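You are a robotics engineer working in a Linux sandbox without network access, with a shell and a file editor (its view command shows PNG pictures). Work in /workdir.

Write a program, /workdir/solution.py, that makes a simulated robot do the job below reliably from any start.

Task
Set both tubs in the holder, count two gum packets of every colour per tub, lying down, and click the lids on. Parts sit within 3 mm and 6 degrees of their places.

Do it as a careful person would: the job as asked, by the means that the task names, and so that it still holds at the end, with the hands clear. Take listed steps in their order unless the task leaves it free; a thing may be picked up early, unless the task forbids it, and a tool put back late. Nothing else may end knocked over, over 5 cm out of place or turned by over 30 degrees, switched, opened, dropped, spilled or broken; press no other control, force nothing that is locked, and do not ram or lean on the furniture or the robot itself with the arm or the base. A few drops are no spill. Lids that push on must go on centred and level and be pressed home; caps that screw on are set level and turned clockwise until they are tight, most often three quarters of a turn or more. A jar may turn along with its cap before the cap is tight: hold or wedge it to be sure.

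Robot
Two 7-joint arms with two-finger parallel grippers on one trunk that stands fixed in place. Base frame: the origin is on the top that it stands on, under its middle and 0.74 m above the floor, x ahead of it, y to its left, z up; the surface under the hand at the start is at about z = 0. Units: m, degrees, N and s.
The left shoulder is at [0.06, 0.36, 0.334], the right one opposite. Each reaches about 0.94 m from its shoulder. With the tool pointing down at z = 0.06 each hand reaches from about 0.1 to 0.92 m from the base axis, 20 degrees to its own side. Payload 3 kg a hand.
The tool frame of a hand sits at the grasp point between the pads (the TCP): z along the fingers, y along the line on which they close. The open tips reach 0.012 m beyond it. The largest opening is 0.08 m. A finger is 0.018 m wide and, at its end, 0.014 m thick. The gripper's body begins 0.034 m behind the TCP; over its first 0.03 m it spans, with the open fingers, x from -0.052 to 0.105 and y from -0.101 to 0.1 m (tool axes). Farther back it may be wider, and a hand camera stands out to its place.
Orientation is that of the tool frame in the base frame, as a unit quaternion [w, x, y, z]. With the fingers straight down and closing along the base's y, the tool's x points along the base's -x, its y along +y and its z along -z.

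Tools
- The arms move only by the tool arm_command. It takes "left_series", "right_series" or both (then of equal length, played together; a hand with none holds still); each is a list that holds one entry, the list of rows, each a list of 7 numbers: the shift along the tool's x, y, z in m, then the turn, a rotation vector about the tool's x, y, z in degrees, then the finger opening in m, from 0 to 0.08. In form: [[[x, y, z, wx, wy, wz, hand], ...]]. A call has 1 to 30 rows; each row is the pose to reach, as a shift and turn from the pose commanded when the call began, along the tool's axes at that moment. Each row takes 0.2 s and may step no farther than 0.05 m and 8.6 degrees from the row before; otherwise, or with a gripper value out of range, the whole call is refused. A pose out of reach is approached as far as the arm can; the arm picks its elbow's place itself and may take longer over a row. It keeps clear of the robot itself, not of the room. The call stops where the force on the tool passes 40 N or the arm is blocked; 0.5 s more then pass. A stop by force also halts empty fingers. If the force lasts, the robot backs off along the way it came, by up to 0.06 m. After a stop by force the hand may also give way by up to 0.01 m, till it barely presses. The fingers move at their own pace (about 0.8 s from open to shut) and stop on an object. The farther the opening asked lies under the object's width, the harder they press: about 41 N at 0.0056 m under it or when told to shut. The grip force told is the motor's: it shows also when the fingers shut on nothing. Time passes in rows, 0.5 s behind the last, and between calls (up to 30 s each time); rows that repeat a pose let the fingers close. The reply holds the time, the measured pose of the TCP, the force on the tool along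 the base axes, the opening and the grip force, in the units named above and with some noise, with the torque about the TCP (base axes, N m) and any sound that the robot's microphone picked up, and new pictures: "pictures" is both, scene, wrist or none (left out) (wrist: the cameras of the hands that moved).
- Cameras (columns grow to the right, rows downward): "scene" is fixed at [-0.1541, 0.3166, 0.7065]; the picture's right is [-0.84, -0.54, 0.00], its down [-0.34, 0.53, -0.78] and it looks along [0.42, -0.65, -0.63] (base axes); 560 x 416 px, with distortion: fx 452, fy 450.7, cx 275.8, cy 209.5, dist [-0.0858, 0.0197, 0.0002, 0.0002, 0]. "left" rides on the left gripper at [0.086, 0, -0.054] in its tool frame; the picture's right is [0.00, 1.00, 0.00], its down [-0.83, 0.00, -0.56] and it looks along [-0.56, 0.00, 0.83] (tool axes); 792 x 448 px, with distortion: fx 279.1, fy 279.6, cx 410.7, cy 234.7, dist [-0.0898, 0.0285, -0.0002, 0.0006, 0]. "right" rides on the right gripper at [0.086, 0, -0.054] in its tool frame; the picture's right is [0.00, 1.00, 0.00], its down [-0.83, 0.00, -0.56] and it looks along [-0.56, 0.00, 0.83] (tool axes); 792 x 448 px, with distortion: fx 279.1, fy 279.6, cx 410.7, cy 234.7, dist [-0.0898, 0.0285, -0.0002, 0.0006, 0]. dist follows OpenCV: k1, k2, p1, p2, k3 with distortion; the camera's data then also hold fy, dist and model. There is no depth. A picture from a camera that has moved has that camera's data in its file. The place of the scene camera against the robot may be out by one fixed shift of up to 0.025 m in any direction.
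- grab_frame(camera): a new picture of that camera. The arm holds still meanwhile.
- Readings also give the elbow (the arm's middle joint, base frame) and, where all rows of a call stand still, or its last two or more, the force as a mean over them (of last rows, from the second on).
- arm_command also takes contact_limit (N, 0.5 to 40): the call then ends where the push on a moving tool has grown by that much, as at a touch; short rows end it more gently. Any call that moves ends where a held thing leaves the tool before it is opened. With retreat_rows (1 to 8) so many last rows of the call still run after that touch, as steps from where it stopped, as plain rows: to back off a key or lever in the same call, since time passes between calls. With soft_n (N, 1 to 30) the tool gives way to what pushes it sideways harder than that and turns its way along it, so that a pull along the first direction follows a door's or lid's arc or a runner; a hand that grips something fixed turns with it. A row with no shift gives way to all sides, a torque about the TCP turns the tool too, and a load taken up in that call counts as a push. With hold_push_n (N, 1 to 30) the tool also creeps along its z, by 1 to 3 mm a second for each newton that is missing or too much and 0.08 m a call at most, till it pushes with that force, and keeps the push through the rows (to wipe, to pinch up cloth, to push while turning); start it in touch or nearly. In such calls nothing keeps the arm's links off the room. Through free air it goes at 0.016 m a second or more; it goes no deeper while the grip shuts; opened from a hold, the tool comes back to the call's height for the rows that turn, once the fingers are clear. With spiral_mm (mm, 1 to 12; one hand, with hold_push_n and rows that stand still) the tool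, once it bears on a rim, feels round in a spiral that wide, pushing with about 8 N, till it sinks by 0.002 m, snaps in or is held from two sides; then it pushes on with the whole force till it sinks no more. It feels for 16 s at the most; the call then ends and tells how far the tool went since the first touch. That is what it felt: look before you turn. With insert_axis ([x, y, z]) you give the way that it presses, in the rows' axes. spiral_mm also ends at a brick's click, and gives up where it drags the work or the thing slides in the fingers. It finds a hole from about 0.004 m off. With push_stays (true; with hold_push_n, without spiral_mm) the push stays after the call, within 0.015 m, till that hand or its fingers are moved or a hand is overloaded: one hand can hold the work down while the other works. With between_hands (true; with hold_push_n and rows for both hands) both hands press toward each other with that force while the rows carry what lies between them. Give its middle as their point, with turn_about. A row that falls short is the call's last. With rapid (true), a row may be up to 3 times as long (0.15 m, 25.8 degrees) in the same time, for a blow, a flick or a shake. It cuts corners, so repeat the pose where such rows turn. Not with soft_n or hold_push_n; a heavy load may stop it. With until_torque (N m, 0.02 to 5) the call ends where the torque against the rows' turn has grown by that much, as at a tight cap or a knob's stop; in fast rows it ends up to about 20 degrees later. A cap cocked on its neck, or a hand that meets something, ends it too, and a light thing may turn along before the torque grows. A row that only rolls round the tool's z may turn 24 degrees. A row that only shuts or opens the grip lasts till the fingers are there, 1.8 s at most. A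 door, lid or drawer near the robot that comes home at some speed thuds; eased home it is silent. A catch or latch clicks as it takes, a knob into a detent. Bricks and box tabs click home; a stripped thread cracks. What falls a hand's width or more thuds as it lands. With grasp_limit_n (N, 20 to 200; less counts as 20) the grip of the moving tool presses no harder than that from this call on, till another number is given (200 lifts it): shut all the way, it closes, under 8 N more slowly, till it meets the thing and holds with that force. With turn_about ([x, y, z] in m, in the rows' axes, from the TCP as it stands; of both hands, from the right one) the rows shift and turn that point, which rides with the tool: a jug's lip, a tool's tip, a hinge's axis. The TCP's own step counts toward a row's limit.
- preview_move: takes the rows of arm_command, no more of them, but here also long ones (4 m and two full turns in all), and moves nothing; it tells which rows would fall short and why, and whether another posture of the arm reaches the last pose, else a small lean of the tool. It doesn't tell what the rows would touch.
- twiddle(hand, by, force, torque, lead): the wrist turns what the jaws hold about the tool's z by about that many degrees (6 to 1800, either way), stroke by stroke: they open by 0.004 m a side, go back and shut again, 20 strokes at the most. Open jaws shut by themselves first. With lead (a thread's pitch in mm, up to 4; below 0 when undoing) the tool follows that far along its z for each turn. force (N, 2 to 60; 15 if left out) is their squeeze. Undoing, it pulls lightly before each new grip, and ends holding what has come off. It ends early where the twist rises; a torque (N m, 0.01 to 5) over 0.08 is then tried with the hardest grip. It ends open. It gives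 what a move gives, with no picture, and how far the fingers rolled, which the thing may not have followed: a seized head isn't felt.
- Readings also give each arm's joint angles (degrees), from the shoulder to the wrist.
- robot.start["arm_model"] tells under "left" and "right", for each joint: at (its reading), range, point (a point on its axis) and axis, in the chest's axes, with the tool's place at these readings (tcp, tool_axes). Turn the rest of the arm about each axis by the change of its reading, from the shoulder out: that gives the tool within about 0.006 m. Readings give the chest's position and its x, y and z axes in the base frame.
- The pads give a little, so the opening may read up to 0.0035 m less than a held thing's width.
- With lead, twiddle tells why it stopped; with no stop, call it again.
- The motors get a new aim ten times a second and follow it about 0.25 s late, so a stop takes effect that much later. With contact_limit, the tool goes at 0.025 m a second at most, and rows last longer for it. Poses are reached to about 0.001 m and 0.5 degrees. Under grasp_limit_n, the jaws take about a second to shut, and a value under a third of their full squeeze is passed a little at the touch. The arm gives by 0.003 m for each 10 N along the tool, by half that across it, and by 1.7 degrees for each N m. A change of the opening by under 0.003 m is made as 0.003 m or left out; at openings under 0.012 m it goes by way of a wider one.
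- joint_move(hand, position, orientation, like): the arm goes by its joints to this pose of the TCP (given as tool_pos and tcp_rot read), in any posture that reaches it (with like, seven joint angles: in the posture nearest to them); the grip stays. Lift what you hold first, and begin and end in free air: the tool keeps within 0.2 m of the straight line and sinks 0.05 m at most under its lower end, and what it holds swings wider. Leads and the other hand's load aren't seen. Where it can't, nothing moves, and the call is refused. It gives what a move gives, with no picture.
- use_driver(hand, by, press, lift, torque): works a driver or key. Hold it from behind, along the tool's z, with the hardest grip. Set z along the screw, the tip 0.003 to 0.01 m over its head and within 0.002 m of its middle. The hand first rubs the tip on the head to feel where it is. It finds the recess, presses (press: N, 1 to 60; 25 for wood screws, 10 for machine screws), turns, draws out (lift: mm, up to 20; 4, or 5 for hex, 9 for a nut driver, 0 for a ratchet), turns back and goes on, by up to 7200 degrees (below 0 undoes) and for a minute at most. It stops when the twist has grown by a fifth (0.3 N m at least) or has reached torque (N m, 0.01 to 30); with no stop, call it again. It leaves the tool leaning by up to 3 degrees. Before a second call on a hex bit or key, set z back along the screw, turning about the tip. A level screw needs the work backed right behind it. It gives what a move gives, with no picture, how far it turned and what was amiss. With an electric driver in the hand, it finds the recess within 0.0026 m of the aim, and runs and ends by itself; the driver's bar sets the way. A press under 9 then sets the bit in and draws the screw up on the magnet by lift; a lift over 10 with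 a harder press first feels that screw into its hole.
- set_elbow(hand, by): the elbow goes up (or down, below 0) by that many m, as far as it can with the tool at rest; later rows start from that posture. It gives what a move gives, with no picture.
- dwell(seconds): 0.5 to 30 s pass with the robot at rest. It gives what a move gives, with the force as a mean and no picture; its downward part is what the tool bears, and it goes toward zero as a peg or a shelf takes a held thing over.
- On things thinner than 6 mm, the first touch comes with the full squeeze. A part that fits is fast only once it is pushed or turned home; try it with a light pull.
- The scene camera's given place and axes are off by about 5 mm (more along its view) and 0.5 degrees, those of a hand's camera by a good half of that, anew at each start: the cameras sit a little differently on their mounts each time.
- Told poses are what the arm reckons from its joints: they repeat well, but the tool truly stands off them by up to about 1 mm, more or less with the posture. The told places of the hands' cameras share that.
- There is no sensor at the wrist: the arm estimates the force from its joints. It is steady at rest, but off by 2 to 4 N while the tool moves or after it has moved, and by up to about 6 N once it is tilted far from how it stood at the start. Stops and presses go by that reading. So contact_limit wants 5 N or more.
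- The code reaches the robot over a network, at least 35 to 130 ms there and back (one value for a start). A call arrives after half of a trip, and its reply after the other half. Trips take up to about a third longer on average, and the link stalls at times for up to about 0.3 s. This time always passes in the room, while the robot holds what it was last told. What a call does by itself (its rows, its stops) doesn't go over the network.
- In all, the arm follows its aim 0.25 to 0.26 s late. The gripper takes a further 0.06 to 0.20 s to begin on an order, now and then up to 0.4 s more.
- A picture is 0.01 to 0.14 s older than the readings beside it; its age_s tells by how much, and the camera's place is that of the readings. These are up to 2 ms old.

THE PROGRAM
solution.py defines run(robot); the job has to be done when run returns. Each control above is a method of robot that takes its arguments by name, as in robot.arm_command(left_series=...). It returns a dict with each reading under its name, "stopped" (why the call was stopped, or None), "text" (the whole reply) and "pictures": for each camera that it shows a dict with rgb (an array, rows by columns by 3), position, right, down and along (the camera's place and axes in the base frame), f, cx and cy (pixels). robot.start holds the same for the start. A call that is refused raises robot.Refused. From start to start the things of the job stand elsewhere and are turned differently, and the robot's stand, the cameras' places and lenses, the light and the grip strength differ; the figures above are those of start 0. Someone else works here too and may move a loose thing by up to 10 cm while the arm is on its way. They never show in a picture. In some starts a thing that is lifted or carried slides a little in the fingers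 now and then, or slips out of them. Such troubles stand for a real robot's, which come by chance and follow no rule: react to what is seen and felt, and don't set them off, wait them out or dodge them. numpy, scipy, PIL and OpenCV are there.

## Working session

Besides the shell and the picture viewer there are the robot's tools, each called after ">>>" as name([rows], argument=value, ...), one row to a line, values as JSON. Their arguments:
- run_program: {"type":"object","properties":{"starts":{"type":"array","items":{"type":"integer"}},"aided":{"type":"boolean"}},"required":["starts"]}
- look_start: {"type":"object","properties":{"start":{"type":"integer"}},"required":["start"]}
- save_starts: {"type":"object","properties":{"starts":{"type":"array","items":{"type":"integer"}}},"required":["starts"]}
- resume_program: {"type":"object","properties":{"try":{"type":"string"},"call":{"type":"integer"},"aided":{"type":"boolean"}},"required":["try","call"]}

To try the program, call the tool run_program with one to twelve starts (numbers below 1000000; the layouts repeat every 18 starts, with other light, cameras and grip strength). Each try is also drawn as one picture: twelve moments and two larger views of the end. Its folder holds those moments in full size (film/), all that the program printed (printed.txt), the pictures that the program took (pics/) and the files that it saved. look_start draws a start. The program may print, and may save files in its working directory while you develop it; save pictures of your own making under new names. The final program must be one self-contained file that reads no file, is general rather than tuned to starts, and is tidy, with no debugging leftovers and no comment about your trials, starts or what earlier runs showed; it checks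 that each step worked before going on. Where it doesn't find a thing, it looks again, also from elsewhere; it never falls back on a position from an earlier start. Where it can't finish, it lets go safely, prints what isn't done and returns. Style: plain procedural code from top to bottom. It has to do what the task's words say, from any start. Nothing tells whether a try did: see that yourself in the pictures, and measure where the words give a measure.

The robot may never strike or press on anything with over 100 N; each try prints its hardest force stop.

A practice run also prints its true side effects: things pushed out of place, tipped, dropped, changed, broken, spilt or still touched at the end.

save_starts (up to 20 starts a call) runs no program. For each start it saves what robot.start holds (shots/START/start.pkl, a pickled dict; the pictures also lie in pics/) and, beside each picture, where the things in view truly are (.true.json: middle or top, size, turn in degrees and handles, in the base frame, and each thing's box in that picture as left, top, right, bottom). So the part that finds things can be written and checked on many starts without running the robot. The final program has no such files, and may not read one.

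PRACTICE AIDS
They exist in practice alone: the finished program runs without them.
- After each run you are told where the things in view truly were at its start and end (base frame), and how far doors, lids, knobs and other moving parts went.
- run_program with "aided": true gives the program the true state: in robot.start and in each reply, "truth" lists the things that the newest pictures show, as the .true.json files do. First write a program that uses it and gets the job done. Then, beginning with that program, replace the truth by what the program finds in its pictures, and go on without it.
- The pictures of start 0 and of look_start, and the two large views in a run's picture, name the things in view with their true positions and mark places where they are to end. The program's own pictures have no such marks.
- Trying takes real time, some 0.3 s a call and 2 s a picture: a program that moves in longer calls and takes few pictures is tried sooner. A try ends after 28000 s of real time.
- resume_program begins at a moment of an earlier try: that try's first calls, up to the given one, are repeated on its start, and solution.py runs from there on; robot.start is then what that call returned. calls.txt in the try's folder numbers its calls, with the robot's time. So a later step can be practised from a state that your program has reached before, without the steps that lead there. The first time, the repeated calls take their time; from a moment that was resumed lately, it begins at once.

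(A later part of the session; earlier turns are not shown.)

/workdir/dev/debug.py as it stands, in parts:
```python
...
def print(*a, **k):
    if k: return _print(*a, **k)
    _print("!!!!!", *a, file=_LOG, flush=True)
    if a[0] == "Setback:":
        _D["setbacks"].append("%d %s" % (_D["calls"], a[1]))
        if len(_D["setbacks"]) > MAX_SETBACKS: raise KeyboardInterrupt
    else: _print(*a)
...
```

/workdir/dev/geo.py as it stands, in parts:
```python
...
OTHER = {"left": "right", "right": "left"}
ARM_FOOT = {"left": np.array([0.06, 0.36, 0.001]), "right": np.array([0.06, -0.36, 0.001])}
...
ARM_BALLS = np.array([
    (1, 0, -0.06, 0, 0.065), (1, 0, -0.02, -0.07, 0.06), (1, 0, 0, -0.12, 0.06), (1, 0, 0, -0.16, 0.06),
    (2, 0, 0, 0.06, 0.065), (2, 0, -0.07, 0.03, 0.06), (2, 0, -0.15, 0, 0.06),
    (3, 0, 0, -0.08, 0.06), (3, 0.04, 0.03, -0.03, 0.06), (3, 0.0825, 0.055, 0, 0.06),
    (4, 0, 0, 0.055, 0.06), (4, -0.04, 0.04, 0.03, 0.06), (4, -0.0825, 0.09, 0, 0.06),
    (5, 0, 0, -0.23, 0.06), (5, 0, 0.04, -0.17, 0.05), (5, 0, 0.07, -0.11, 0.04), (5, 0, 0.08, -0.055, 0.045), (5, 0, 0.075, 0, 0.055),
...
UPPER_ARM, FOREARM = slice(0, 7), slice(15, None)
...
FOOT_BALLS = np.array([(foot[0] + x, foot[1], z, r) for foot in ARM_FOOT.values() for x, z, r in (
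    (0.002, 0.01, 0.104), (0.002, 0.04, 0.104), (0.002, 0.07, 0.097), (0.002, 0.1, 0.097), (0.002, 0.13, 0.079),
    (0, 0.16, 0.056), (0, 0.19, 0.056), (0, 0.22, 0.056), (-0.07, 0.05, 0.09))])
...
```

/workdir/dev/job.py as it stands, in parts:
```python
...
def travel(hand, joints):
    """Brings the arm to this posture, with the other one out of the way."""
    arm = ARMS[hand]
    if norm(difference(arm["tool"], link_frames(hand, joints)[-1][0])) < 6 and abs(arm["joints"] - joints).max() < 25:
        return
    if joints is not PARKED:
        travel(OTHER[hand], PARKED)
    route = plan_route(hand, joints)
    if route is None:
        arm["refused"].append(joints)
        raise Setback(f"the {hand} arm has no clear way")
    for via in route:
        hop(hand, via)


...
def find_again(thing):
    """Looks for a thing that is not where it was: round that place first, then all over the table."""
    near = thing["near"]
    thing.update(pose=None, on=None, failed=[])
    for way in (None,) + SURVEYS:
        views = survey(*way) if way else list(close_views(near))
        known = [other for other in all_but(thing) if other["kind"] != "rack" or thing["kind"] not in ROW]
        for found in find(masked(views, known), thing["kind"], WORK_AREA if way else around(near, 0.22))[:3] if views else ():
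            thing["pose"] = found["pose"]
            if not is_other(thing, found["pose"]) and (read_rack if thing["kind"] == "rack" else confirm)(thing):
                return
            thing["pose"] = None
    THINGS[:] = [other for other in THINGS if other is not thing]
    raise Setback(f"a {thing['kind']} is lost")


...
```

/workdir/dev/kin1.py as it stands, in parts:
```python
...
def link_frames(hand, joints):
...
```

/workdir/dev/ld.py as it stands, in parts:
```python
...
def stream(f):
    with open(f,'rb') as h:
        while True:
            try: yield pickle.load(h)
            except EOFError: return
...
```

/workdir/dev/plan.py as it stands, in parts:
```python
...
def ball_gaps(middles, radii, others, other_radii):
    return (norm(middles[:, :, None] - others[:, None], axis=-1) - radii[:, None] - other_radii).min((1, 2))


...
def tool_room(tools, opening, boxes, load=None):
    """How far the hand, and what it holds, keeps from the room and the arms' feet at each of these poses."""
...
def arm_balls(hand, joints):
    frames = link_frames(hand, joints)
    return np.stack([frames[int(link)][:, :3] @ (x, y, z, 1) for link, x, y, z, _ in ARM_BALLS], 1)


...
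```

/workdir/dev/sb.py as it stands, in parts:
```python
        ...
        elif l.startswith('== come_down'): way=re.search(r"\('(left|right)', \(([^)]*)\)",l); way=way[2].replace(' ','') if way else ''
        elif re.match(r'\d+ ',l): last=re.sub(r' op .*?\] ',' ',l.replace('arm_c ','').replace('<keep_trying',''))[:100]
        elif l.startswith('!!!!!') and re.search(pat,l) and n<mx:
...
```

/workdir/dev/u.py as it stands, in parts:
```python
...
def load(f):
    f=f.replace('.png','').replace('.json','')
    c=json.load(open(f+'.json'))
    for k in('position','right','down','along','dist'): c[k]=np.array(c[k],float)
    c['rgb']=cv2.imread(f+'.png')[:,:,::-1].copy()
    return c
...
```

```bash
cd /workdir; for r in runs/016_*; do echo "${r: -3}: $(awk '/^[0-9]+ /{n=$1} /^!!!!! Setback/{sub(/!!!!! Setback: /,""); printf "%s %s; ", n, $0}' $r/log.txt | sed 's/the //g; s/ arm refuses way/-refuses/g; s/ can.t be brought to its place/ nobring/g; s/ arm has no clear way/-noway/g; s/ is not where it was/ gone/g')"; done; grep -H REFUSED runs/016_*/log.txt | sed -E 's/runs.016_start//; s/.log.txt//; s/joint_move REFUSED //; s/\.0//g' | awk '{k=$1; sub(/:.*/,"",k); c[k]++; if (c[k]<=5) print}' | cut -c1-110
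```

```text
132: 400 green nobring; 401 green nobring; 438 right-noway; 654 lid does not go on; 
133: 88 tub does not go into its pocket; 109 tub does not go into its pocket; 
134: 280 right-noway; 329 green nobring; 434 purple nobring; 480 orange nobring; 481 orange nobring; 481 orange nobring; 481 orange nobring; 481 orange nobring; 
135: 338 green nobring; 
136: 58 a tub gone; 272 left-refuses; 274 left-refuses; 305 left-refuses; 307 left-refuses; 325 left-refuses; 328 left-refuses; 330 left-refuses; 330 left-noway; 
137: 395 right hand was held up; 
138: 70 a tub gone; 95 left-refuses; 96 left-refuses; 283 left hand was held up; 287 left hand was held up; 291 left hand was held up; 313 left-refuses; 314 left-refuses; 315 left-refuses; 450 left-refuses; 453 left hand was held up; 
139: 99 left-refuses; 331 a green has been moved; 340 green nobring; 409 right-noway; 551 right-noway; 
140: 151 left hand was held up; 156 left hand was held up; 249 left-refuses; 297 right-noway; 
141: 268 left-refuses; 446 no white can be reached; 483 a white gone; 524 grip on white missed; 530 left hand was held up; 538 grip on white missed; 544 left hand was held up; 556 grip on white missed; 617 a rack can't be slid back; 652 a rack can't be slid back; 
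142: 64 a tub gone; 77 a tub gone; 90 a tub gone; 103 a tub gone; 116 a tub gone; 129 a tub gone; 144 a tub gone; 
143: 60 a tub has been moved; 
132:365 right [ 0.337 -0.41   0.165] [21, -9, -43, 154, 13, 68, 49]
132:366 right [ 0.337 -0.41   0.165] [44, -17, -67, 155, 4, 66, 57]
132:367 right [ 0.337 -0.41   0.165] [52, -26, -77, 155, -5, 67, 65]
132:368 right [ 0.337 -0.41   0.165] [56, -35, -82, 154, -14, 68, 73]
132:369 right [ 0.337 -0.41   0.165] [58, -45, -85, 154, -23, 71, 81]
133:451 right [ 0.293 -0.372  0.17 ] [60, -6, -60, 152, -8, 83, 2]
133:452 right [ 0.293 -0.372  0.17 ] [79, -16, -80, 151, -15, 85, 10]
133:453 right [ 0.293 -0.372  0.17 ] [83, -26, -85, 150, -22, 88, 18]
133:454 right [ 0.293 -0.372  0.17 ] [85, -37, -88, 150, -29, 92, 26]
133:456 right [ 0.321 -0.482  0.125] [-16, -12, -8, 167, -12, 38, -14]
134:295 right [ 0.265 -0.481  0.17 ] [5, -14, -47, 157, 5, 73, -142]
134:296 right [ 0.265 -0.481  0.17 ] [22, -22, -66, 157, -3, 73, -134]
134:297 right [ 0.265 -0.481  0.17 ] [29, -31, -75, 157, -11, 74, -126]
134:298 right [ 0.265 -0.481  0.17 ] [33, -40, -80, 157, -19, 77, -118]
134:299 right [ 0.265 -0.481  0.17 ] [-38, -10, -2, 157, 13, 75, -150]
135:310 right [ 0.286 -0.357  0.142] [56, -3, -56, 155, -1, 74, 9]
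135:311 right [ 0.286 -0.357  0.142] [80, -12, -83, 155, -9, 75, 17]
135:312 right [ 0.286 -0.357  0.142] [83, -22, -88, 154, -17, 77, 25]
135:313 right [ 0.286 -0.357  0.142] [84, -33, -90, 154, -25, 81, 33]
135:315 right [ 0.318 -0.18   0.125] [25, -11, 11, 167, 13, 31, -156]
136:119 left [ 0.271 -0.438  0.14 ] [65, 63, 19, 52, -15, 56, -106]
136:272 left [ 0.194 -0.438  0.14 ] [50, 76, 62, 53, -46, 66, -93]
136:274 left [ 0.194 -0.438  0.14 ] [46, 88, 85, 55, -78, 75, -86]
136:275 left [ 0.275 -0.399  0.14 ] [67, 61, 13, 53, -12, 68, -106]
136:305 left [ 0.241 -0.446  0.14 ] [58, 76, 47, 39, -35, 69, -106]
137:324 left [ 0.252 -0.385  0.14 ] [59, 58, 28, 63, -26, 65, -100]
138:95 left [ 0.266 -0.432  0.14 ] [62, 69, 31, 44, -30, 67, -98]
138:96 left [ 0.266 -0.432  0.14 ] [62, 69, 31, 44, -30, 67, 82]
138:97 left [ 0.266 -0.432  0.14 ] [62, 61, 23, 57, -20, 54, 81]
138:260 left [ 0.282 -0.388  0.14 ] [68, 57, 9, 58, -8, 65, -108]
138:261 left [ 0.282 -0.388  0.14 ] [81, 58, -13, 58, 12, 65, -116]
139:99 left [ 0.204 -0.412  0.14 ] [48, 75, 64, 55, -53, 74, -105]
140:148 left [0.356 0.232 0.14 ] [-91, 49, 100, 164, -68, 53, 69]
140:153 left [0.356 0.232 0.14 ] [-91, 49, 99, 164, -68, 54, -112]
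140:249 left [ 0.251 -0.405  0.14 ] [54, 69, 47, 51, -45, 74, -90]
140:443 left [ 0.25  -0.405  0.14 ] [56, 59, 32, 64, -30, 59, -92]
141:268 left [ 0.258 -0.443  0.14 ] [53, 77, 59, 46, -63, 69, -118]
141:269 left [ 0.258 -0.443  0.14 ] [58, 65, 34, 56, -33, 54, -124]
141:278 left [ 0.3   -0.341  0.264] [42, 44, 40, 75, -22, 67, -40]
141:316 left [ 0.263 -0.368  0.14 ] [67, 51, 11, 70, -9, 60, -44]
```

```bash
cd /workdir && dev/lg 016_start135 303 345 170 | grep -v "^     in tub" | awk '!/REFUSED/ || ++n%4==1' | sed -E 's/<keep_trying//; s/ F \[[^]]*\]//'; python3 - <<'EOF'
exec(open('/workdir/dev/ld.py').read())
import collections
c=collections.Counter()
for f in glob.glob('runs/016_*/rec.pkl'):
    for n,kw,r in stream(f):
        if isinstance(r,str): c[(kw.get('hand'),r[:230])]+=1
for k,v in c.most_common(8): print(v,k)
EOF
```

```text
303 t554 come_down<take r [0.2927, -0.4564, 0.0697] op 0.0283 [91, 56, -81, 169, 82, 57, 109]   
304 t554 snap<come_down r [0.2929, -0.4563, 0.07] op 0.0283 [91, 56, -81, 169, 82, 58, 109]   
     refit green True [0.53] (0.2926 -0.4576 0.0085 y0.4) moved 1.4 err[1.6 0.4 0.0 mm 0.4 deg tilt 90] 0.0s
305 t557 take<fetch r [0.2924, -0.4572, 0.0349] op 0.0283 [84, 56, -70, 166, 90, 54, 105]   
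306 t558 take<fetch r [0.2924, -0.4572, 0.0349] op 0.0073 [84, 56, -70, 166, 90, 54, 105]   
307 t559 take<fetch r [0.2924, -0.4572, 0.0466] op 0.0073 [86, 56, -74, 168, 88, 56, 106]   
308 t560 rise<take r [0.2919, -0.4571, 0.1392] op 0.0073 [103, 64, -101, 172, 67, 69, 114]   
     route 3 3.7s [ 102.6   63.7 -101.3  171.6   66.7   68.9  114.2] [  24.6725  -10.8241   10.5108  166.9892   12.9675   30.8402 -156.    ]
309 t566 hop<travel joint r [0.4117, -0.4566, 0.2598] op 0.0073 [82, 82, -111, 145, 61, 98, 113] like-off 1  
310 joint_move REFUSED right [ 0.286 -0.357  0.142] [56.0, -3.0, -56.0, 155.0, -1.0, 74.0, 9.0]
314 t570 hop<travel joint r [0.2855, -0.3573, 0.1419] op 0.0073 [97, 18, -94, 155, 16, 77, -8] like-off 1  
315 joint_move REFUSED right [ 0.318 -0.18   0.125] [25.0, -11.0, 11.0, 167.0, 13.0, 31.0, -156.0]
319 joint_move REFUSED right [ 0.318 -0.18   0.125] [71.0, -14.0, -42.0, 167.0, -10.0, 31.0, -140.0]
323 joint_move REFUSED right [ 0.272 -0.257  0.154] [3.0, -12.0, 16.0, 161.0, 15.0, 68.0, -81.0]
327 joint_move REFUSED right [ 0.272 -0.257  0.154] [57.0, -15.0, -41.0, 161.0, 2.0, 66.0, -70.0]
331 joint_move REFUSED right [ 0.272 -0.257  0.154] [88.0, -39.0, -79.0, 160.0, -24.0, 71.0, -46.0]
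335 joint_move REFUSED right [ 0.272 -0.257  0.154] [63.0, -16.0, -48.0, 161.0, 0.0, 66.0, -68.0]
!!!!! Setback: the green can't be brought to its place
339 t572 rise r [0.2856, -0.3575, 0.1502] op 0.0073 [101, 20, -98, 154, 17, 78, -9]   
===== add_packet
===== set_down right
340 joint_move REFUSED right [ 0.355 -0.394  0.14 ] [55.0, 2.0, -70.0, 150.0, 18.0, 68.0, -73.0]
341 t575 hop<travel joint r [0.3546, -0.3939, 0.1396] op 0.0073 [70, 9, -84, 150, 25, 70, -78] like-off 3  
342 t580 hop<travel joint r [0.3006, -0.5498, 0.1398] op 0.0073 [-51, -16, 13, 169, 18, 33, -144] like-off 3  
343 t581 set_down<unload r [0.3047, -0.5525, 0.0566] op 0.0073 [-49, 6, 12, 167, 21, 14, -148]   
344 t584 lower<set_down r [0.3046, -0.5524, 0.0272] op 0.0073 [-50, 13, 14, 165, 23, 8, -151]  STOP r12 touch 
345 t585 let_go<set_down r [0.3046, -0.5523, 0.0272] op 0.0283 [-50, 13, 14, 165, 23, 8, -151]   
84 ('right', 'it found no way there; nothing moved')
33 ('left', 'it found no way there; nothing moved')
```

```bash
cd /workdir && cat > dev/t15.py <<'EOF'
exec(open('/workdir/dev/ld.py').read())
def moves(pats):
    out=[]
    for pat in pats:
        for f in sorted(glob.glob(f'/workdir/runs/{pat}/rec.pkl')):
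            last=None
            for i,(n,kw,r) in enumerate(stream(f)):
                if n=='joint_move':
                    h=kw['hand']; out.append(dict(run=f.split('/')[-2],i=i,hand=h,start=np.array(last[h+'_joint angles']),other=np.array(last[OTHER[h]+'_joint angles']),like=np.array(kw['like']),pos=np.array(kw['position']),
                        ok=not isinstance(r,str),end=None if isinstance(r,str) else np.array(r[h+'_joint angles']),opening=last[h+'_opening'],dt=None if isinstance(r,str) else r['t']-last['t']))
                if isinstance(r,dict) and 'left_joint angles' in r: last=r
    return out
if __name__=='__main__':
    M=moves(['016_*']); pickle.dump(M,open('v/moves16.pkl','wb')); print(len(M),sum(not m['ok'] for m in M))
    L=[m for m in M if m['hand']=='left' and m['pos'][1]<-0.3]
    seen=set()
    for m in sorted(L,key=lambda m:norm(m['pos'][:2]-(0.06,-0.36))):
        J=m['like']; key=(m['ok'],*np.round(J[:6]/4))
        d=norm(m['pos'][:2]-(0.06,-0.36))
        if key in seen or d>0.24: continue
        seen.add(key)
        B=arm_balls('left',J)[0]; O=arm_balls('right',m['other'])[0]; r=ARM_BALLS[:,4]
        G=norm(B[:,None]-O,axis=-1)-r[:,None]-r; a,b=np.unravel_index(G.argmin(),G.shape)
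        print('ok ' if m['ok'] else 'REF',m['run'][-3:],m['i'],m['pos'],J.round().astype(int),'gap %.0f %d-%d'%(1000*G.min(),a,b),'sh',(1000*norm(B[[15,16,17,20]]-(0.06,-0.36,0.334),axis=1)).round().astype(int),'' if not m['ok'] else 'off %.0f'%abs(m['end']-J).max())
EOF
python3 dev/t15.py | cut -c1-140 | head -70
```

```text
1609 117
REF 138 455 [ 0.202 -0.387  0.14 ] [ 51  64  45  61 -27  70 -94] gap 42 21-4 sh [310 291 268 207] 
ok  138 456 [ 0.202 -0.387  0.14 ] [ 43  77  69  59 -53  78 -86] gap 42 21-4 sh [325 304 278 207] off 3
ok  138 451 [ 0.203 -0.389  0.14 ] [ 47  61  47  72 -36  59 -88] gap 28 21-4 sh [313 290 261 183] off 1
REF 138 450 [ 0.203 -0.389  0.14 ] [ 47  68  56  62 -45  73 -87] gap 24 21-4 sh [307 285 258 185] 
ok  138 289 [ 0.208 -0.336  0.14 ] [ 57  42  25  92 -20  45 -96] gap 28 21-4 sh [317 290 260 164] off 1
ok  138 285 [ 0.208 -0.336  0.14 ] [  59   45   23   84  -10   57 -104] gap 37 21-4 sh [316 293 265 188] off 1
ok  138 281 [ 0.209 -0.336  0.14 ] [ 47  50  41  85 -36  59 -88] gap 17 21-4 sh [318 289 256 159] off 0
REF 139 99 [ 0.204 -0.412  0.14 ] [  48   75   64   55  -53   74 -105] gap 28 21-4 sh [305 285 262 193] 
REF 136 274 [ 0.194 -0.438  0.14 ] [ 46  88  85  55 -78  75 -86] gap 10 21-4 sh [300 279 254 179] 
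REF 136 272 [ 0.194 -0.438  0.14 ] [ 50  76  62  53 -46  66 -93] gap 29 21-4 sh [302 285 263 202] 
ok  141 326 [ 0.21  -0.404  0.14 ] [  48   62   46   71  -38   56 -120] gap 25 21-4 sh [310 288 261 181] off 0
REF 138 316 [ 0.202 -0.428  0.14 ] [ 52  67  46  59 -28  60 -98] gap 37 21-4 sh [304 287 266 208] 
ok  138 317 [ 0.202 -0.428  0.14 ] [ 44  80  70  57 -56  68 -90] gap 37 21-4 sh [320 300 276 208] off 3
REF 138 314 [ 0.202 -0.428  0.14 ] [ 45  76  66  60 -58  66 -87] gap 18 21-4 sh [308 287 260 185] 
REF 138 313 [ 0.202 -0.428  0.14 ] [ 52  77  62  47 -46  74 -94] gap 35 21-4 sh [301 286 267 211] 
REF 136 307 [ 0.204 -0.429  0.14 ] [ 51  82  72  47 -63  78 -96] gap 22 21-4 sh [295 278 257 194] 
ok  136 285 [ 0.221 -0.339  0.14 ] [ 53  47  31  84 -27  57 -99] gap 26 21-4 sh [316 291 261 169] off 1
REF 136 325 [ 0.22  -0.421  0.14 ] [ 46  69  56  64 -53  61 -98] gap 19 21-4 sh [309 287 261 178] 
ok  141 115 [ 0.239 -0.324  0.14 ] [  66   41   11   88   -9   52 -130] gap 48 21-4 sh [321 300 274 189] off 3
ok  134 46 [ 0.248 -0.358  0.2  ] [ 65  44  15  74 -12  63  36] gap 18 23-4 sh [325 304 277 217] off 0
ok  138 50 [ 0.249 -0.364  0.2  ] [  71   44    7   72   -5   64 -102] gap 49 22-4 sh [316 296 273 217] off 0
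ok  140 107 [ 0.249 -0.362  0.14 ] [ 64  49  16  74 -14  58 -98] gap 50 21-4 sh [308 291 269 195] off 1
ok  138 293 [ 0.247 -0.33   0.14 ] [  56   46   23   82  -11   58 -106] gap 75 21-4 sh [343 325 300 227] off 0
ok  133 46 [ 0.25  -0.359  0.2  ] [70 43  7 74 -6 63 33] gap 20 23-4 sh [320 300 275 219] off 1
ok  136 349 [ 0.242 -0.42   0.14 ] [ 49  63  45  68 -50  53 -99] gap 19 21-4 sh [307 286 261 169] off 1
ok  139 100 [ 0.242 -0.425  0.14 ] [  49   68   49   60  -45   60 -108] gap 47 21-4 sh [317 300 278 203] off 2
REF 137 324 [ 0.252 -0.385  0.14 ] [  59   58   28   63  -26   65 -100] gap 46 21-4 sh [306 290 270 199] 
ok  137 325 [ 0.252 -0.385  0.14 ] [ 47  67  53  61 -51  73 -92] gap 46 21-4 sh [323 304 279 199] off 2
ok  140 88 [ 0.249 -0.316  0.14 ] [ 63  40  14  90 -11  51 -99] gap 68 21-4 sh [333 313 287 200] off 0
REF 140 443 [ 0.25  -0.405  0.14 ] [ 56  59  32  64 -30  59 -92] gap 45 21-4 sh [307 291 270 197] 
ok  140 444 [ 0.25  -0.405  0.14 ] [ 45  70  57  62 -56  68 -84] gap 45 21-4 sh [325 304 279 197] off 3
REF 140 249 [ 0.251 -0.405  0.14 ] [ 54  69  47  51 -45  74 -90] gap 43 21-4 sh [304 289 270 202] 
REF 136 464 [ 0.255 -0.381  0.14 ] [  60   56   24   65  -22   63 -111] gap 47 21-4 sh [308 292 272 202] 
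ok  136 465 [ 0.255 -0.381  0.14 ] [  48   63   47   64  -44   70 -103] gap 47 21-4 sh [325 306 282 202] off 1
REF 138 315 [ 0.238 -0.445  0.14 ] [ 56  73  47  45 -36  65 -99] gap 53 21-4 sh [305 294 278 222] 
ok  136 51 [ 0.257 -0.367  0.2  ] [  69   46    9   70   -7   65 -102] gap 54 22-4 sh [320 302 279 225] off 3
ok  137 481 [ 0.257 -0.339  0.14 ] [  66   44   11   82   -9   55 -108] gap 62 21-4 sh [321 304 281 203] off 2
ok  136 128 [ 0.258 -0.355  0.208] [  53   42   28   81  -21   57 -105] gap 57 25-4 sh [353 328 298 230] off 1
REF 136 305 [ 0.241 -0.446  0.14 ] [  58   76   47   39  -35   69 -106] gap 60 21-4 sh [304 294 281 230] 
REF 141 316 [ 0.263 -0.368  0.14 ] [ 67  51  11  70  -9  60 -44] gap 58 23-2 sh [308 294 276 209] 
ok  141 317 [ 0.263 -0.368  0.14 ] [ 55  55  30  69 -28  63 -36] gap 58 23-2 sh [325 308 286 209] off 0
ok  138 118 [ 0.267 -0.34   0.14 ] [  65   45   12   80  -10   55 -102] gap 71 21-4 sh [327 311 290 213] off 2
ok  140 52 [ 0.267 -0.387  0.2  ] [69 52 10 59 -9 70 78] gap 35 26-4 sh [313 300 282 235] off 1
REF 136 327 [ 0.258 -0.436  0.14 ] [  55   68   41   53  -36   60 -108] gap 55 21-4 sh [312 300 282 216] 
REF 136 328 [ 0.258 -0.436  0.14 ] [  66   62   18   54  -12   56 -116] gap 54 19-4 sh [293 284 271 216] 
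REF 136 330 [ 0.258 -0.436  0.14 ] [  56   79   60   38  -58   76 -106] gap 51 21-4 sh [304 293 278 216] 
ok  136 273 [ 0.269 -0.403  0.221] [ 51  65  52  48 -39  79 -66] gap 71 23-4 sh [349 335 317 271] off 1
REF 141 268 [ 0.258 -0.443  0.14 ] [  53   77   59   46  -63   69 -118] gap 36 21-4 sh [301 286 267 193] 
REF 141 269 [ 0.258 -0.443  0.14 ] [  58   65   34   56  -33   54 -124] gap 45 21-4 sh [301 289 272 200] 
ok  141 270 [ 0.258 -0.443  0.14 ] [  47   78   65   54  -68   65 -116] gap 45 21-4 sh [321 304 282 200] off 4
ok  137 53 [ 0.272 -0.328  0.2  ] [ 63  39  13  82 -10  60  78] gap 55 26-4 sh [355 334 308 240] off 1
ok  136 331 [ 0.276 -0.365  0.14 ] [ 66  51  10  70  -9  60 -27] gap 59 23-2 sh [317 305 288 221] off 2
ok  136 306 [ 0.272 -0.407  0.23 ] [  51   63   49   50  -36   76 -116] gap 75 25-4 sh [352 338 319 276] off 2
ok  142 54 [ 0.27  -0.305  0.2  ] [  61   35   15   90  -10   57 -102] gap 90 25-4 sh [370 346 317 243] off 2
REF 138 96 [ 0.266 -0.432  0.14 ] [ 62  69  31  44 -30  67  82] gap 57 26-2 sh [297 288 275 217] 
REF 138 97 [ 0.266 -0.432  0.14 ] [ 62  61  23  57 -20  54  81] gap 55 26-2 sh [302 291 277 213] 
ok  138 98 [ 0.266 -0.432  0.14 ] [ 51  69  46  55 -45  60  89] gap 55 26-2 sh [320 306 287 213] off 2
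REF 136 275 [ 0.275 -0.399  0.14 ] [  67   61   13   53  -12   68 -106] gap 62 19-4 sh [299 291 279 224] 
ok  136 276 [ 0.275 -0.399  0.14 ] [ 55  67  40  51 -38  72 -98] gap 63 21-4 sh [319 307 290 224] off 1
ok  141 51 [ 0.279 -0.366  0.2  ] [  65   48   13   68  -11   66 -102] gap 77 22-4 sh [336 320 299 244] off 2
ok  136 141 [ 0.281 -0.349  0.14 ] [  64   48   13   76  -11   57 -108] gap 78 21-4 sh [331 317 298 226] off 2
REF 138 260 [ 0.282 -0.388  0.14 ] [  68   57    9   58   -8   65 -108] gap 70 19-4 sh [306 298 285 229] 
REF 138 261 [ 0.282 -0.388  0.14 ] [  81   58  -13   58   12   65 -116] gap 63 18-4 sh [285 281 273 229] 
ok  138 262 [ 0.282 -0.388  0.14 ] [  56   62   32   57  -30   68 -100] gap 70 21-4 sh [326 314 296 229] off 1
ok  136 340 [ 0.284 -0.365  0.14 ] [ 65  52  12  69 -11  60 -27] gap 68 23-2 sh [324 312 296 229] off 0
REF 136 119 [ 0.271 -0.438  0.14 ] [  65   63   19   52  -15   56 -106] gap 62 19-4 sh [299 291 279 222] 
ok  136 120 [ 0.271 -0.438  0.14 ] [ 54  70  44  50 -42  61 -98] gap 63 21-4 sh [319 307 290 222] off 2
ok  138 338 [ 0.285 -0.344  0.14 ] [  65   47   10   77   -9   57 -108] gap 82 21-4 sh [335 322 303 231] off 3
ok  143 299 [ 0.287 -0.35   0.14 ] [66 48  9 75 -8 58 84] gap 62 26-2 sh [331 319 301 232] off 1
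```

```bash
cd /workdir && dev/lg 016_start138 281 283 330 | sed -E 's/<keep_trying//; s/ F \[[^]]*\]//' | grep -v refit; dev/lg 016_start138 451 453 300 | sed -E 's/ F \[[^]]*\]//'| grep -v refit; dev/lg 016_start140 147 151 300 | sed -E 's/ F \[[^]]*\]//'| grep -v refit;  dev/lg 016_start137 393 395 300 | sed -E 's/ F \[[^]]*\]//'| grep -v refit; python3 - <<'EOF'
exec(open('/workdir/dev/ld.py').read())
for n,i in (('016_start138',283),('016_start140',151),('016_start137',395)):
    r=list(stream(f'runs/{n}/rec.pkl'))[i][2]; t=r['text']; print(n,r['stopped'],[l[:330] for l in t.split('\n') if not l.startswith(('left_','right_','t:','chest','truth'))][:3])
EOF
```

```text
281 t495 hop<travel joint l [0.2091, -0.3362, 0.1399] op 0.0283 [47, 50, 40, 85, -36, 58, -89] like-off 0  
282 t496 snap<come_down l [0.2091, -0.336, 0.14] op 0.0283 [47, 50, 40, 85, -36, 58, -89]   
283 t497 come_down<take l [0.208, -0.3367, 0.1075] op 0.0283 [48, 53, 39, 85, -37, 56, -88]   {'left hand out of reach, approached as fa': "row 2 (row 2: the arm would meet the robot's body; short by 0.015 m and 0.0 degrees)"}
!!!!! Setback: the left hand was held up
451 t768 hop<travel joint l [0.2032, -0.3881, 0.1403] op 0.0283 [48, 60, 46, 72, -35, 59, -89] like-off 1  
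452 t770 snap<come_down l [0.203, -0.3888, 0.1403] op 0.0283 [48, 60, 46, 72, -35, 59, -89]   
453 t771 come_down<take l [0.2029, -0.3877, 0.103] op 0.0283 [48, 63, 44, 73, -36, 55, -89]   {'left hand out of reach, approached as fa': "row 2 (row 2: the arm would meet the robot's body; short by 0.01 m and 0.0 degrees)"}
!!!!! Setback: the left hand was held up
147 t283 hop<travel joint l [0.4138, 0.0966, 0.1633] op 0.0282 [-33, 23, 70, 132, -21, 63, -39] like-off 1  
148 joint_move REFUSED left [0.356 0.232 0.14 ] [-91.0, 49.0, 100.0, 164.0, -68.0, 53.0, 69.0]
149 t286 hop<travel joint l [0.3554, 0.2311, 0.1398] op 0.0282 [-97, 34, 107, 166, -56, 40, 62] like-off 1  
150 t287 snap<come_down l [0.3555, 0.231, 0.1397] op 0.0282 [-97, 34, 107, 166, -56, 40, 62]   
151 t289 come_down<take l [0.3216, 0.2478, 0.0733] op 0.0282 [-86, 5, 98, 174, -35, 9, 46]   {'left hand out of reach, approached as fa': "row 3 (row 3: the arm would meet the robot's body; short by 0.005 m and 0.0 degrees)"}
!!!!! Setback: the left hand was held up
393 t650 hop<travel joint r [0.1914, 0.2824, 0.1405] op 0.0278 [26, 49, 59, 108, -59, 46, -59] like-off 2  
394 t651 snap<come_down r [0.1917, 0.2823, 0.1404] op 0.0278 [25, 49, 59, 108, -59, 45, -59]   
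395 t652 come_down<take r [0.1904, 0.282, 0.1039] op 0.0278 [28, 52, 55, 107, -62, 42, -58]   {'right hand out of reach, approached as f': "row 2 (row 2: the arm would meet the robot's body; short by 0.012 m and 0.0 degrees)"}
!!!!! Setback: the right hand was held up
016_start138 None ["left hand out of reach, approached as far as the arm can: row 2 (row 2: the arm would meet the robot's body; short by 0.015 m and 0.0 degrees)", "left joints allow a turn about the tool's z of: [20.0, -40.0]"]
016_start140 None ["left hand out of reach, approached as far as the arm can: row 3 (row 3: the arm would meet the robot's body; short by 0.005 m and 0.0 degrees)", "left joints allow a turn about the tool's z of: [0.0, -70.0]"]
016_start137 None ["right hand out of reach, approached as far as the arm can: row 2 (row 2: the arm would meet the robot's body; short by 0.012 m and 0.0 degrees)", "right joints allow a turn about the tool's z of: [60.0, -10.0]"]
```

```bash
cd /workdir && cat > dev/t16.py <<'EOF'
__name__='x'
exec(open('/workdir/dev/t15.py').read())
M=pickle.load(open('v/moves16.pkl','rb'))
def feats(m):
    h=m['hand']; J=np.linspace(m['start'],m['like'],40); B=arm_balls(h,J); r=ARM_BALLS[:,4]
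    T=link_frames(h,J)[-1]; P=T[:,:3,3]
    own=ball_gaps(B[:,FOREARM],r[FOREARM],B[:,UPPER_ARM],r[UPPER_ARM])
    ax=norm(P[:,:2]-ARM_FOOT[h][:2],axis=1)
    return own.min()*1000, own[0]*1000, own[-1]*1000, (P[:,2].min()-min(P[0,2],P[-1,2]))*1000, norm(P-np.linspace(P[0],P[-1],40),axis=1).max()*1000, ax.min()*1000, J[:,3].max()
seen=set(); n=0
for m in M:
    if m['hand']=='right' and abs(m['start'][2])>60 and abs(m['like'][2]-m['start'][2])>15 or m['hand']=='right' and not m['ok']:
        key=(m['run'],*m['start'].round(),m['ok'],*m['pos'].round(2))
        if key in seen: continue
        seen.add(key); n+=1
        if n<48: print('ok ' if m['ok'] else 'REF',m['run'][-3:],m['i'],*m['start'].round().astype(int),'>',*m['like'].round().astype(int),'| own %.0f %.0f %.0f sink %.0f stray %.0f ax %.0f'%feats(m)[:6])
EOF
python3 dev/t16.py
```

```text
ok  132 36 19 -52 -60 167 -52 59 -84 > 2 -30 44 164 31 44 108 | own 37 37 114 sink 0 stray 102 ax 307
ok  132 280 82 56 -112 149 40 69 80 > 56 21 -56 130 20 77 11 | own 167 167 255 sink -16 stray 59 ax 366
ok  132 355 -5 2 -62 143 26 62 34 > 48 34 -107 162 63 54 30 | own 103 213 103 sink -28 stray 49 ax 321
ok  132 363 58 38 -115 169 64 56 29 > 60 62 -138 160 46 89 36 | own 68 68 93 sink 0 stray 17 ax 284
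ok  132 364 59 63 -137 160 47 90 35 > 41 26 -90 157 29 78 43 | own 91 91 104 sink 0 stray 33 ax 211
REF 132 365 41 27 -90 157 30 78 42 > 21 -9 -43 154 13 68 49 | own 103 103 154 sink -14 stray 33 ax 206
REF 132 372 79 40 -98 150 46 90 17 > 12 -15 5 170 8 39 9 | own 112 136 119 sink -52 stray 110 ax 189
REF 132 377 79 40 -98 150 46 90 17 > 44 3 -50 139 13 87 29 | own 136 136 201 sink -18 stray 42 ax 266
ok  132 378 79 40 -98 150 46 90 17 > 74 14 -80 138 20 90 21 | own 136 136 178 sink -0 stray 12 ax 281
ok  132 379 72 12 -78 138 19 90 22 > 25 -15 -10 170 1 38 14 | own 113 180 113 sink -2 stray 35 ax 271
ok  132 392 42 23 -82 155 34 76 -84 > 63 60 -121 155 61 84 -134 | own 119 130 126 sink 0 stray 40 ax 227
ok  132 403 47 97 -98 174 87 111 -162 > 39 89 -133 161 53 115 -162 | own 38 38 48 sink 0 stray 20 ax 242
ok  132 404 40 88 -134 161 52 114 -161 > 24 40 -81 148 27 90 -159 | own 49 49 138 sink 0 stray 41 ax 224
ok  132 405 22 37 -81 149 25 88 -156 > 8 -8 -29 136 2 64 -156 | own 139 139 242 sink -18 stray 72 ax 228
ok  132 442 56 32 -78 152 25 79 -63 > 76 74 -109 148 52 81 -110 | own 132 132 163 sink 0 stray 40 ax 230
ok  132 443 77 71 -109 148 50 79 -108 > 82 73 -93 170 72 66 -120 | own 58 163 58 sink 0 stray 17 ax 276
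ok  132 451 85 72 -75 174 90 63 -121 > 82 79 -101 157 63 79 -110 | own 39 39 131 sink 0 stray 19 ax 238
ok  132 452 83 75 -101 157 61 76 -109 > 65 16 -66 158 23 77 -39 | own 82 129 82 sink -12 stray 57 ax 172
ok  132 453 62 14 -64 158 21 76 -37 > 48 -46 -32 159 -17 76 33 | own 81 82 105 sink 0 stray 35 ax 172
ok  133 37 -31 -68 66 168 63 73 70 > -60 -42 33 152 31 67 50 | own 72 72 177 sink 0 stray 51 ax 287
ok  133 450 145 54 -111 160 49 74 -35 > 103 24 -85 156 21 78 -17 | own 81 97 81 sink 0 stray 25 ax 201
REF 133 451 102 23 -86 156 20 78 -16 > 60 -6 -60 152 -8 83 2 | own 82 82 96 sink 0 stray 19 ax 198
ok  133 455 102 23 -86 156 20 78 -16 > 104 15 -101 152 6 82 -14 | own 81 82 91 sink 0 stray 5 ax 201
REF 133 456 102 18 -99 152 8 82 -16 > -16 -12 -8 167 -12 38 -14 | own 90 90 116 sink -28 stray 59 ax 218
REF 133 461 102 18 -99 152 8 82 -16 > 41 3 -51 147 -2 73 -13 | own 90 90 151 sink -6 stray 17 ax 233
ok  133 462 102 18 -99 152 8 82 -16 > 73 12 -81 147 6 73 -21 | own 90 90 140 sink 0 stray 3 ax 233
ok  133 463 70 10 -79 146 5 73 -20 > -5 -13 -20 167 -16 39 -10 | own 117 140 117 sink -14 stray 30 ax 274
ok  133 499 93 46 -113 149 48 63 -55 > 61 21 -84 148 27 63 -34 | own 167 180 167 sink 0 stray 25 ax 332
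ok  133 500 60 19 -84 148 25 62 -33 > 29 -4 -55 147 6 64 -13 | own 166 167 172 sink -3 stray 20 ax 326
ok  134 37 -30 -70 67 169 63 74 70 > -60 -42 33 152 32 67 50 | own 69 69 175 sink 0 stray 51 ax 285
ok  134 284 21 25 -87 159 29 84 -106 > 42 68 -134 159 47 96 -159 | own 73 80 89 sink 0 stray 40 ax 174
ok  134 285 44 66 -135 159 46 95 -158 > 41 50 -108 169 68 68 -165 | own 66 90 66 sink 0 stray 16 ax 271
ok  134 293 41 47 -110 169 66 65 -164 > 32 58 -130 165 46 83 -172 | own 67 67 103 sink 0 stray 9 ax 263
ok  134 294 34 57 -131 165 46 82 -171 > 19 22 -89 161 26 78 -157 | own 100 104 102 sink 0 stray 27 ax 169
REF 134 295 19 20 -90 161 24 77 -155 > 5 -14 -47 157 5 73 -142 | own 101 101 134 sink -3 stray 23 ax 166
REF 134 302 19 20 -90 161 24 77 -155 > 7 -10 -43 148 6 82 -157 | own 101 101 181 sink -0 stray 25 ax 168
REF 134 309 64 34 -101 146 32 94 -187 > -12 -13 -13 168 -13 39 -192 | own 115 169 115 sink -35 stray 101 ax 212
REF 134 315 64 34 -101 146 32 94 -187 > 18 -13 -54 156 -10 80 -171 | own 146 169 146 sink -13 stray 47 ax 202
REF 134 323 74 28 -104 156 18 83 -202 > -2 -14 -23 168 -18 39 -189 | own 108 138 111 sink -39 stray 83 ax 190
ok  134 330 74 28 -104 156 18 83 -202 > 43 15 -72 148 20 80 -172 | own 138 138 179 sink -0 stray 10 ax 215
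ok  134 331 46 18 -74 148 22 80 -174 > 12 2 -41 140 22 77 -142 | own 180 180 220 sink -0 stray 16 ax 259
ok  134 393 12 -54 69 174 64 70 -1 > -22 -13 -1 168 -9 38 -15 | own 43 43 111 sink 0 stray 97 ax 233
ok  134 414 1 -96 85 174 76 108 -18 > -17 -42 37 157 23 73 -15 | own 38 38 106 sink 0 stray 64 ax 202
ok  134 449 27 -26 -73 149 -36 45 -197 > -21 4 -23 144 2 46 -2 | own 135 135 219 sink 0 stray 41 ax 411
ok  134 472 46 34 -83 148 50 74 34 > 62 52 -111 160 68 72 42 | own 115 173 115 sink 0 stray 14 ax 324
ok  134 482 64 55 -114 174 71 70 30 > 49 31 -91 142 27 83 12 | own 44 44 169 sink -4 stray 19 ax 256
ok  134 483 50 30 -91 142 26 83 12 > 5 -1 -42 138 -12 55 -30 | own 168 169 225 sink -30 stray 54 ax 319
```

```bash
cd /workdir && cat > dev/t16.py <<'EOF'
__name__='x'
exec(open('/workdir/dev/t15.py').read())
M=pickle.load(open('v/moves16.pkl','rb'))
def feats(m):
    h=m['hand']; J=np.linspace(m['start'],m['like'],40); T=link_frames(h,J)[-1]; P=T[:,:3,3]; Z=T[:,:3,2]
    up=T[:,2,:3]   # world z in tool frame
    ang=lambda a,b: np.degrees(np.arccos(np.clip((a*b).sum(-1),-1,1)))
    tilt=ang(Z,np.array([0,0,-1.]))
    return dict(tilt0=tilt[0],tilt1=tilt[-1],tmax=tilt.max(),dev=np.minimum(ang(up,up[0]),ang(up,up[-1])).max(),from0=ang(up,up[0]).max(),ends=ang(up[0],up[-1]),sink=(P[:,2].min()-min(P[0,2],P[-1,2]))*1000,
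       drop=(P[:,2]-np.linspace(P[0,2],P[-1,2],40)).min()*1000,stray=norm(P-np.linspace(P[0],P[-1],40),axis=1).max()*1000,z=P[:,2].min()*1000)
R=[(m,feats(m)) for m in M if m['hand']=='right']
load=lambda m: 0.005<m['opening']<0.009 or 0.05<m['opening']<0.06
print('refused with load',sum(load(m) for m,f in R if not m['ok']),'without',sum(not load(m) for m,f in R if not m['ok']))
for k in R[0][1]:
    a=np.array([f[k] for m,f in R if m['ok'] and load(m)]); b=np.array([f[k] for m,f in R if not m['ok'] and load(m)])
    print(k,'ok',np.percentile(a,[0,5,50,95,100]).round(),'ref',np.percentile(b,[0,5,50,95,100]).round())
for m,f in R:
    if m['run'][-3:] in('133','135') and (450<=m['i']<=463 and m['run'][-3:]=='133' or m['run'][-3:]=='135' and m['i'] in(309,310,311,314,340,341,342)): print('ok ' if m['ok'] else 'REF',m['i'],*m['start'].round().astype(int),'>',*m['like'].round().astype(int),m['pos'],' '.join('%.0f'%v for v in f.values()))
EOF
python3 dev/t16.py
```

```text
refused with load 84 without 0
tilt0 ok [ 0.  0. 10. 50. 61.] ref [ 8. 39. 47. 53. 53.]
tilt1 ok [ 0.  0. 10. 50. 61.] ref [ 8.  9. 38. 49. 51.]
tmax ok [ 0.  0. 14. 55. 61.] ref [47. 48. 53. 60. 69.]
dev ok [ 0.  0.  3. 26. 43.] ref [ 4.  7. 18. 49. 55.]
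from0 ok [ 0.  0.  3. 47. 65.] ref [ 4. 12. 30. 62. 74.]
ends ok [ 0.  0.  0. 47. 65.] ref [ 2.  6. 30. 60. 60.]
sink ok [-30. -12.   0.   0.   0.] ref [-54. -45. -14.   0.   0.]
drop ok [-69. -48.  -2.   0.   0.] ref [-82. -73. -25.  -0.   0.]
stray ok [  0.   1.  20.  74. 108.] ref [  8.  12.  41. 108. 121.]
z ok [ 64. 115. 125. 149. 297.] ref [ 71.  80. 121. 165. 170.]
ok  450 145 54 -111 160 49 74 -35 > 103 24 -85 156 21 78 -17 [ 0.257 -0.319  0.129] 14 51 51 19 38 38 0 -17 25 129
REF 451 102 23 -86 156 20 78 -16 > 60 -6 -60 152 -8 83 2 [ 0.293 -0.372  0.17 ] 52 51 56 5 5 2 0 -10 19 129
REF 452 102 23 -86 156 20 78 -16 > 79 -16 -80 151 -15 85 10 [ 0.293 -0.372  0.17 ] 52 51 55 4 4 2 0 -0 13 129
REF 453 102 23 -86 156 20 78 -16 > 83 -26 -85 150 -22 88 18 [ 0.293 -0.372  0.17 ] 52 51 56 5 5 2 0 0 18 129
REF 454 102 23 -86 156 20 78 -16 > 85 -37 -88 150 -29 92 26 [ 0.293 -0.372  0.17 ] 52 51 57 7 7 2 0 0 25 129
ok  455 102 23 -86 156 20 78 -16 > 104 15 -101 152 6 82 -14 [ 0.293 -0.372  0.17 ] 52 51 52 1 2 2 0 0 5 129
REF 456 102 18 -99 152 8 82 -16 > -16 -12 -8 167 -12 38 -14 [ 0.321 -0.482  0.125] 51 14 51 20 37 37 -28 -49 59 97
REF 457 102 18 -99 152 8 82 -16 > 10 -15 -37 167 -23 40 -6 [ 0.321 -0.482  0.125] 51 14 51 19 37 37 -24 -43 52 101
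REF 458 102 18 -99 152 8 82 -16 > -42 -13 21 168 -1 38 -22 [ 0.321 -0.482  0.125] 51 14 51 22 37 37 -28 -52 68 97
REF 459 102 18 -99 152 8 82 -16 > 28 -20 -58 166 -34 44 2 [ 0.321 -0.482  0.125] 51 14 51 18 37 37 -20 -37 49 105
REF 460 102 18 -99 152 8 82 -16 > -62 -16 44 168 11 38 -30 [ 0.321 -0.482  0.125] 51 14 52 25 37 37 -24 -51 76 101
REF 461 102 18 -99 152 8 82 -16 > 41 3 -51 147 -2 73 -13 [ 0.347 -0.421  0.151] 51 42 51 6 11 11 -6 -14 17 144
ok  462 102 18 -99 152 8 82 -16 > 73 12 -81 147 6 73 -21 [ 0.347 -0.421  0.151] 51 42 51 6 11 11 0 -2 3 151
ok  463 70 10 -79 146 5 73 -20 > -5 -13 -20 167 -16 39 -10 [ 0.321 -0.482  0.125] 42 14 42 14 28 28 -14 -26 30 111
ok  309 103 64 -101 172 67 69 114 > 82 84 -111 145 62 100 113 [ 0.412 -0.457  0.26 ] 8 8 8 3 3 0 0 -1 12 140
REF 310 82 82 -111 145 61 98 113 > 56 -3 -56 155 -1 74 9 [ 0.286 -0.357  0.142] 8 47 57 55 62 55 -16 -64 102 125
REF 311 82 82 -111 145 61 98 113 > 80 -12 -83 155 -9 75 17 [ 0.286 -0.357  0.142] 8 47 53 51 59 55 0 -26 64 142
ok  314 82 82 -111 145 61 98 113 > 97 17 -94 155 15 76 -7 [ 0.286 -0.357  0.142] 8 47 47 40 55 55 0 -8 22 142
REF 340 101 20 -98 154 17 78 -9 > 55 2 -70 150 18 68 -73 [ 0.355 -0.394  0.14 ] 47 40 47 31 59 59 -8 -12 16 132
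ok  341 101 20 -98 154 17 78 -9 > 71 12 -85 149 27 71 -81 [ 0.355 -0.394  0.14 ] 47 40 47 30 59 59 -1 -4 7 139
ok  342 70 9 -84 150 25 70 -78 > -54 -16 16 169 20 33 -146 [ 0.3  -0.55  0.14] 40 8 40 28 41 41 -27 -27 41 113
```

```bash
cd /workdir && cat > dev/t17.py <<'EOF'
exec(open('/workdir/dev/ld.py').read())
def gaps(h,J,O):
    B=arm_balls(h,J)[0]; OB=arm_balls(OTHER[h],O)[0]; r=ARM_BALLS[:,4]
    G=norm(B[7:,None]-OB,axis=-1)-r[7:,None]-r; a,b=np.unravel_index(G.argmin(),G.shape)
    W=norm(B[15:,None]-B[:7],axis=-1)-r[15:,None]-r[:7]; c,d=np.unravel_index(W.argmin(),W.shape)
    F=norm(B[15:,None]-FOOT_BALLS[:,:3],axis=-1)-r[15:,None]-FOOT_BALLS[:,3]; e,f=np.unravel_index(F.argmin(),F.shape)
    T=link_frames(h,J)[-1]
    return G.min()*1000,a+7,b,W.min()*1000,c+15,d,F.min()*1000,e+15,f,1000*tool_room(T,0.028,[])[0]
rows=[]
for f in sorted(glob.glob('runs/01[46]_*/rec.pkl')):
    for i,(n,kw,r) in enumerate(stream(f)):
        if n=='arm_command' and isinstance(r,dict):
            h='left' if 'left_series' in kw else 'right'
            if min(norm(np.array(r[h+'_tool_pos'][:2])-p[:2]) for p in ARM_FOOT.values())>0.24: continue
            rows.append(("robot's body" in r['text'],f[5:17],i,h[0],np.array(r[h+'_tool_pos']),np.round(r[h+'_joint angles']).astype(int),gaps(h,np.array(r[h+'_joint angles']),np.array(r[OTHER[h]+'_joint angles']))))
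fm='other %.0f %d-%d own %.0f %d-%d foot %.0f %d-%d tool %.0f'
for r in rows:
    if r[0]: print('BODY',*r[1:6],fm%r[6])
for col in (0,6):
  seen=set()
  for r in sorted(rows,key=lambda r:r[6][col]):
    k=(r[1],*np.round(r[4][:2],2))
    if not r[0] and k not in seen and len(seen)<7: seen.add(k); print('ok',*r[1:6],fm%r[6])
EOF
python3 dev/t17.py | cut -c1-170
```

```text
BODY 014_start110 186 r [0.246 0.261 0.069] [ 99  43 -27 103  28  42  68] other 31 17-1 own 338 15-6 foot 14 26-3 tool 12
BODY 014_start114 611 l [ 0.16  -0.19   0.102] [ 61  23  17 129  -7  24  60] other 49 23-2 own 266 15-6 foot 42 23-12 tool 16
BODY 014_start114 615 l [ 0.157 -0.193  0.089] [ 50  27  27 128   2  24  50] other 56 23-3 own 261 15-6 foot 43 23-12 tool 16
BODY 014_start114 619 l [ 0.157 -0.196  0.092] [  50   27   27  128    3   24 -130] other 55 25-3 own 260 15-6 foot 44 25-12 tool 16
BODY 014_start118 119 r [ 0.27  -0.438  0.093] [  66   -8  -72  167  135  -11 -138] other 538 9-7 own 17 20-0 foot 22 26-12 tool 20
BODY 014_start118 124 r [ 0.27  -0.439  0.1  ] [ 57  -8 -65 165 143 -12  32] other 539 9-7 own 17 20-0 foot 93 23-12 tool 81
BODY 014_start118 128 r [ 0.272 -0.439  0.073] [100   0 -99 172 116  -1  70] other 483 9-7 own 33 20-0 foot 86 23-12 tool 81
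BODY 014_start118 135 r [ 0.269 -0.44   0.089] [  83   -5 -101  162  165  -10 -179] other 543 9-7 own 20 20-0 foot 21 26-12 tool 19
BODY 014_start118 348 l [ 0.207 -0.337  0.075] [  60   47   19   94   -4   34 -110] other 34 20-4 own 337 15-6 foot 46 25-12 tool 10
BODY 014_start118 353 l [ 0.208 -0.338  0.077] [  54   51   28   88  -17   44 -102] other 23 20-4 own 354 15-6 foot 47 25-12 tool 13
BODY 014_start118 357 l [ 0.209 -0.338  0.073] [  57   48   22   93   -8   34 -108] other 36 20-4 own 341 15-6 foot 48 25-12 tool 12
BODY 014_start118 361 l [ 0.208 -0.338  0.073] [  57   50   24   88  -13   42 -104] other 24 20-4 own 351 15-6 foot 46 25-12 tool 12
BODY 016_start137 395 r [0.19  0.282 0.104] [ 28  52  55 107 -62  42 -58] other 49 23-2 own 267 15-6 foot 46 23-3 tool 12
BODY 016_start138 283 l [ 0.208 -0.337  0.107] [ 48  53  39  85 -37  56 -88] other 16 20-4 own 370 15-6 foot 48 22-16 tool 13
BODY 016_start138 287 l [ 0.208 -0.336  0.099] [  58   49   23   83  -12   54 -103] other 44 20-4 own 358 15-6 foot 55 25-12 tool 15
BODY 016_start138 291 l [ 0.208 -0.336  0.107] [ 57  45  24  92 -22  42 -94] other 32 20-4 own 352 15-6 foot 51 25-12 tool 14
BODY 016_start138 453 l [ 0.203 -0.388  0.103] [ 48  63  44  73 -36  55 -89] other 36 21-4 own 381 15-6 foot 53 24-12 tool 12
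ok 016_start139 107 l [ 0.205 -0.413  0.141] [ 40  78  72  67 -70  68 -96] other 13 21-4 own 395 15-6 foot 61 22-16 tool 28
ok 016_start138 284 l [ 0.208 -0.336  0.15 ] [ 47  49  41  85 -35  59 -89] other 15 21-4 own 368 15-6 foot 59 22-16 tool 22
ok 014_start110 395 r [0.212 0.341 0.14 ] [ 61  40  18  96  -4  36 -92] other 18 21-0 own 328 15-6 foot 75 22-7 tool 24
ok 016_start136 356 l [ 0.242 -0.42   0.14 ] [ 51  61  42  68 -47  52 -98] other 18 21-4 own 388 15-6 foot 78 22-16 tool 63
ok 016_start134 47 l [ 0.248 -0.358  0.2  ] [ 65  44  15  74 -12  63  36] other 18 23-4 own 367 15-6 foot 70 26-16 tool 63
ok 014_start111 112 l [ 0.217 -0.351  0.119] [ 33  86  83  71 -74  85 -90] other 19 21-4 own 394 15-6 foot 71 25-12 tool 21
ok 014_start111 108 l [ 0.214 -0.351  0.112] [ 34  80  75  72 -65  79 -91] other 19 21-4 own 392 15-6 foot 67 25-12 tool 19
ok 016_start139 418 r [ 0.235 -0.453  0.035] [ 94  78 -69 172  97  82 -60] other 227 9-4 own 50 18-0 foot 12 26-12 tool 10
ok 016_start138 102 l [ 0.265 -0.432  0.035] [ 56  78  40  50 -44  53  85] other 69 20-4 own 392 15-6 foot 13 26-12 tool 11
ok 014_start114 332 l [ 0.217 -0.24   0.035] [ 64  40  12 110 -14  32  59] other 57 23-3 own 315 15-6 foot 13 23-12 tool 6
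ok 014_start113 91 l [ 0.201 -0.261  0.035] [  68   40    9  110   -9   25 -106] other 55 25-3 own 311 15-6 foot 13 25-12 tool 7
ok 016_start138 388 r [0.172 0.183 0.035] [  62   33   15  124  -19   25 -115] other 58 23-3 own 255 15-6 foot 14 23-3 tool 9
ok 014_start110 184 r [0.247 0.261 0.069] [ 99  43 -27 103  28  42  67] other 31 17-1 own 338 15-6 foot 14 26-3 tool 12
ok 016_start136 105 l [ 0.207 -0.294  0.034] [ 67  46  12  97 -14  38 -98] other 51 21-2 own 339 15-6 foot 14 25-12 tool 8
```

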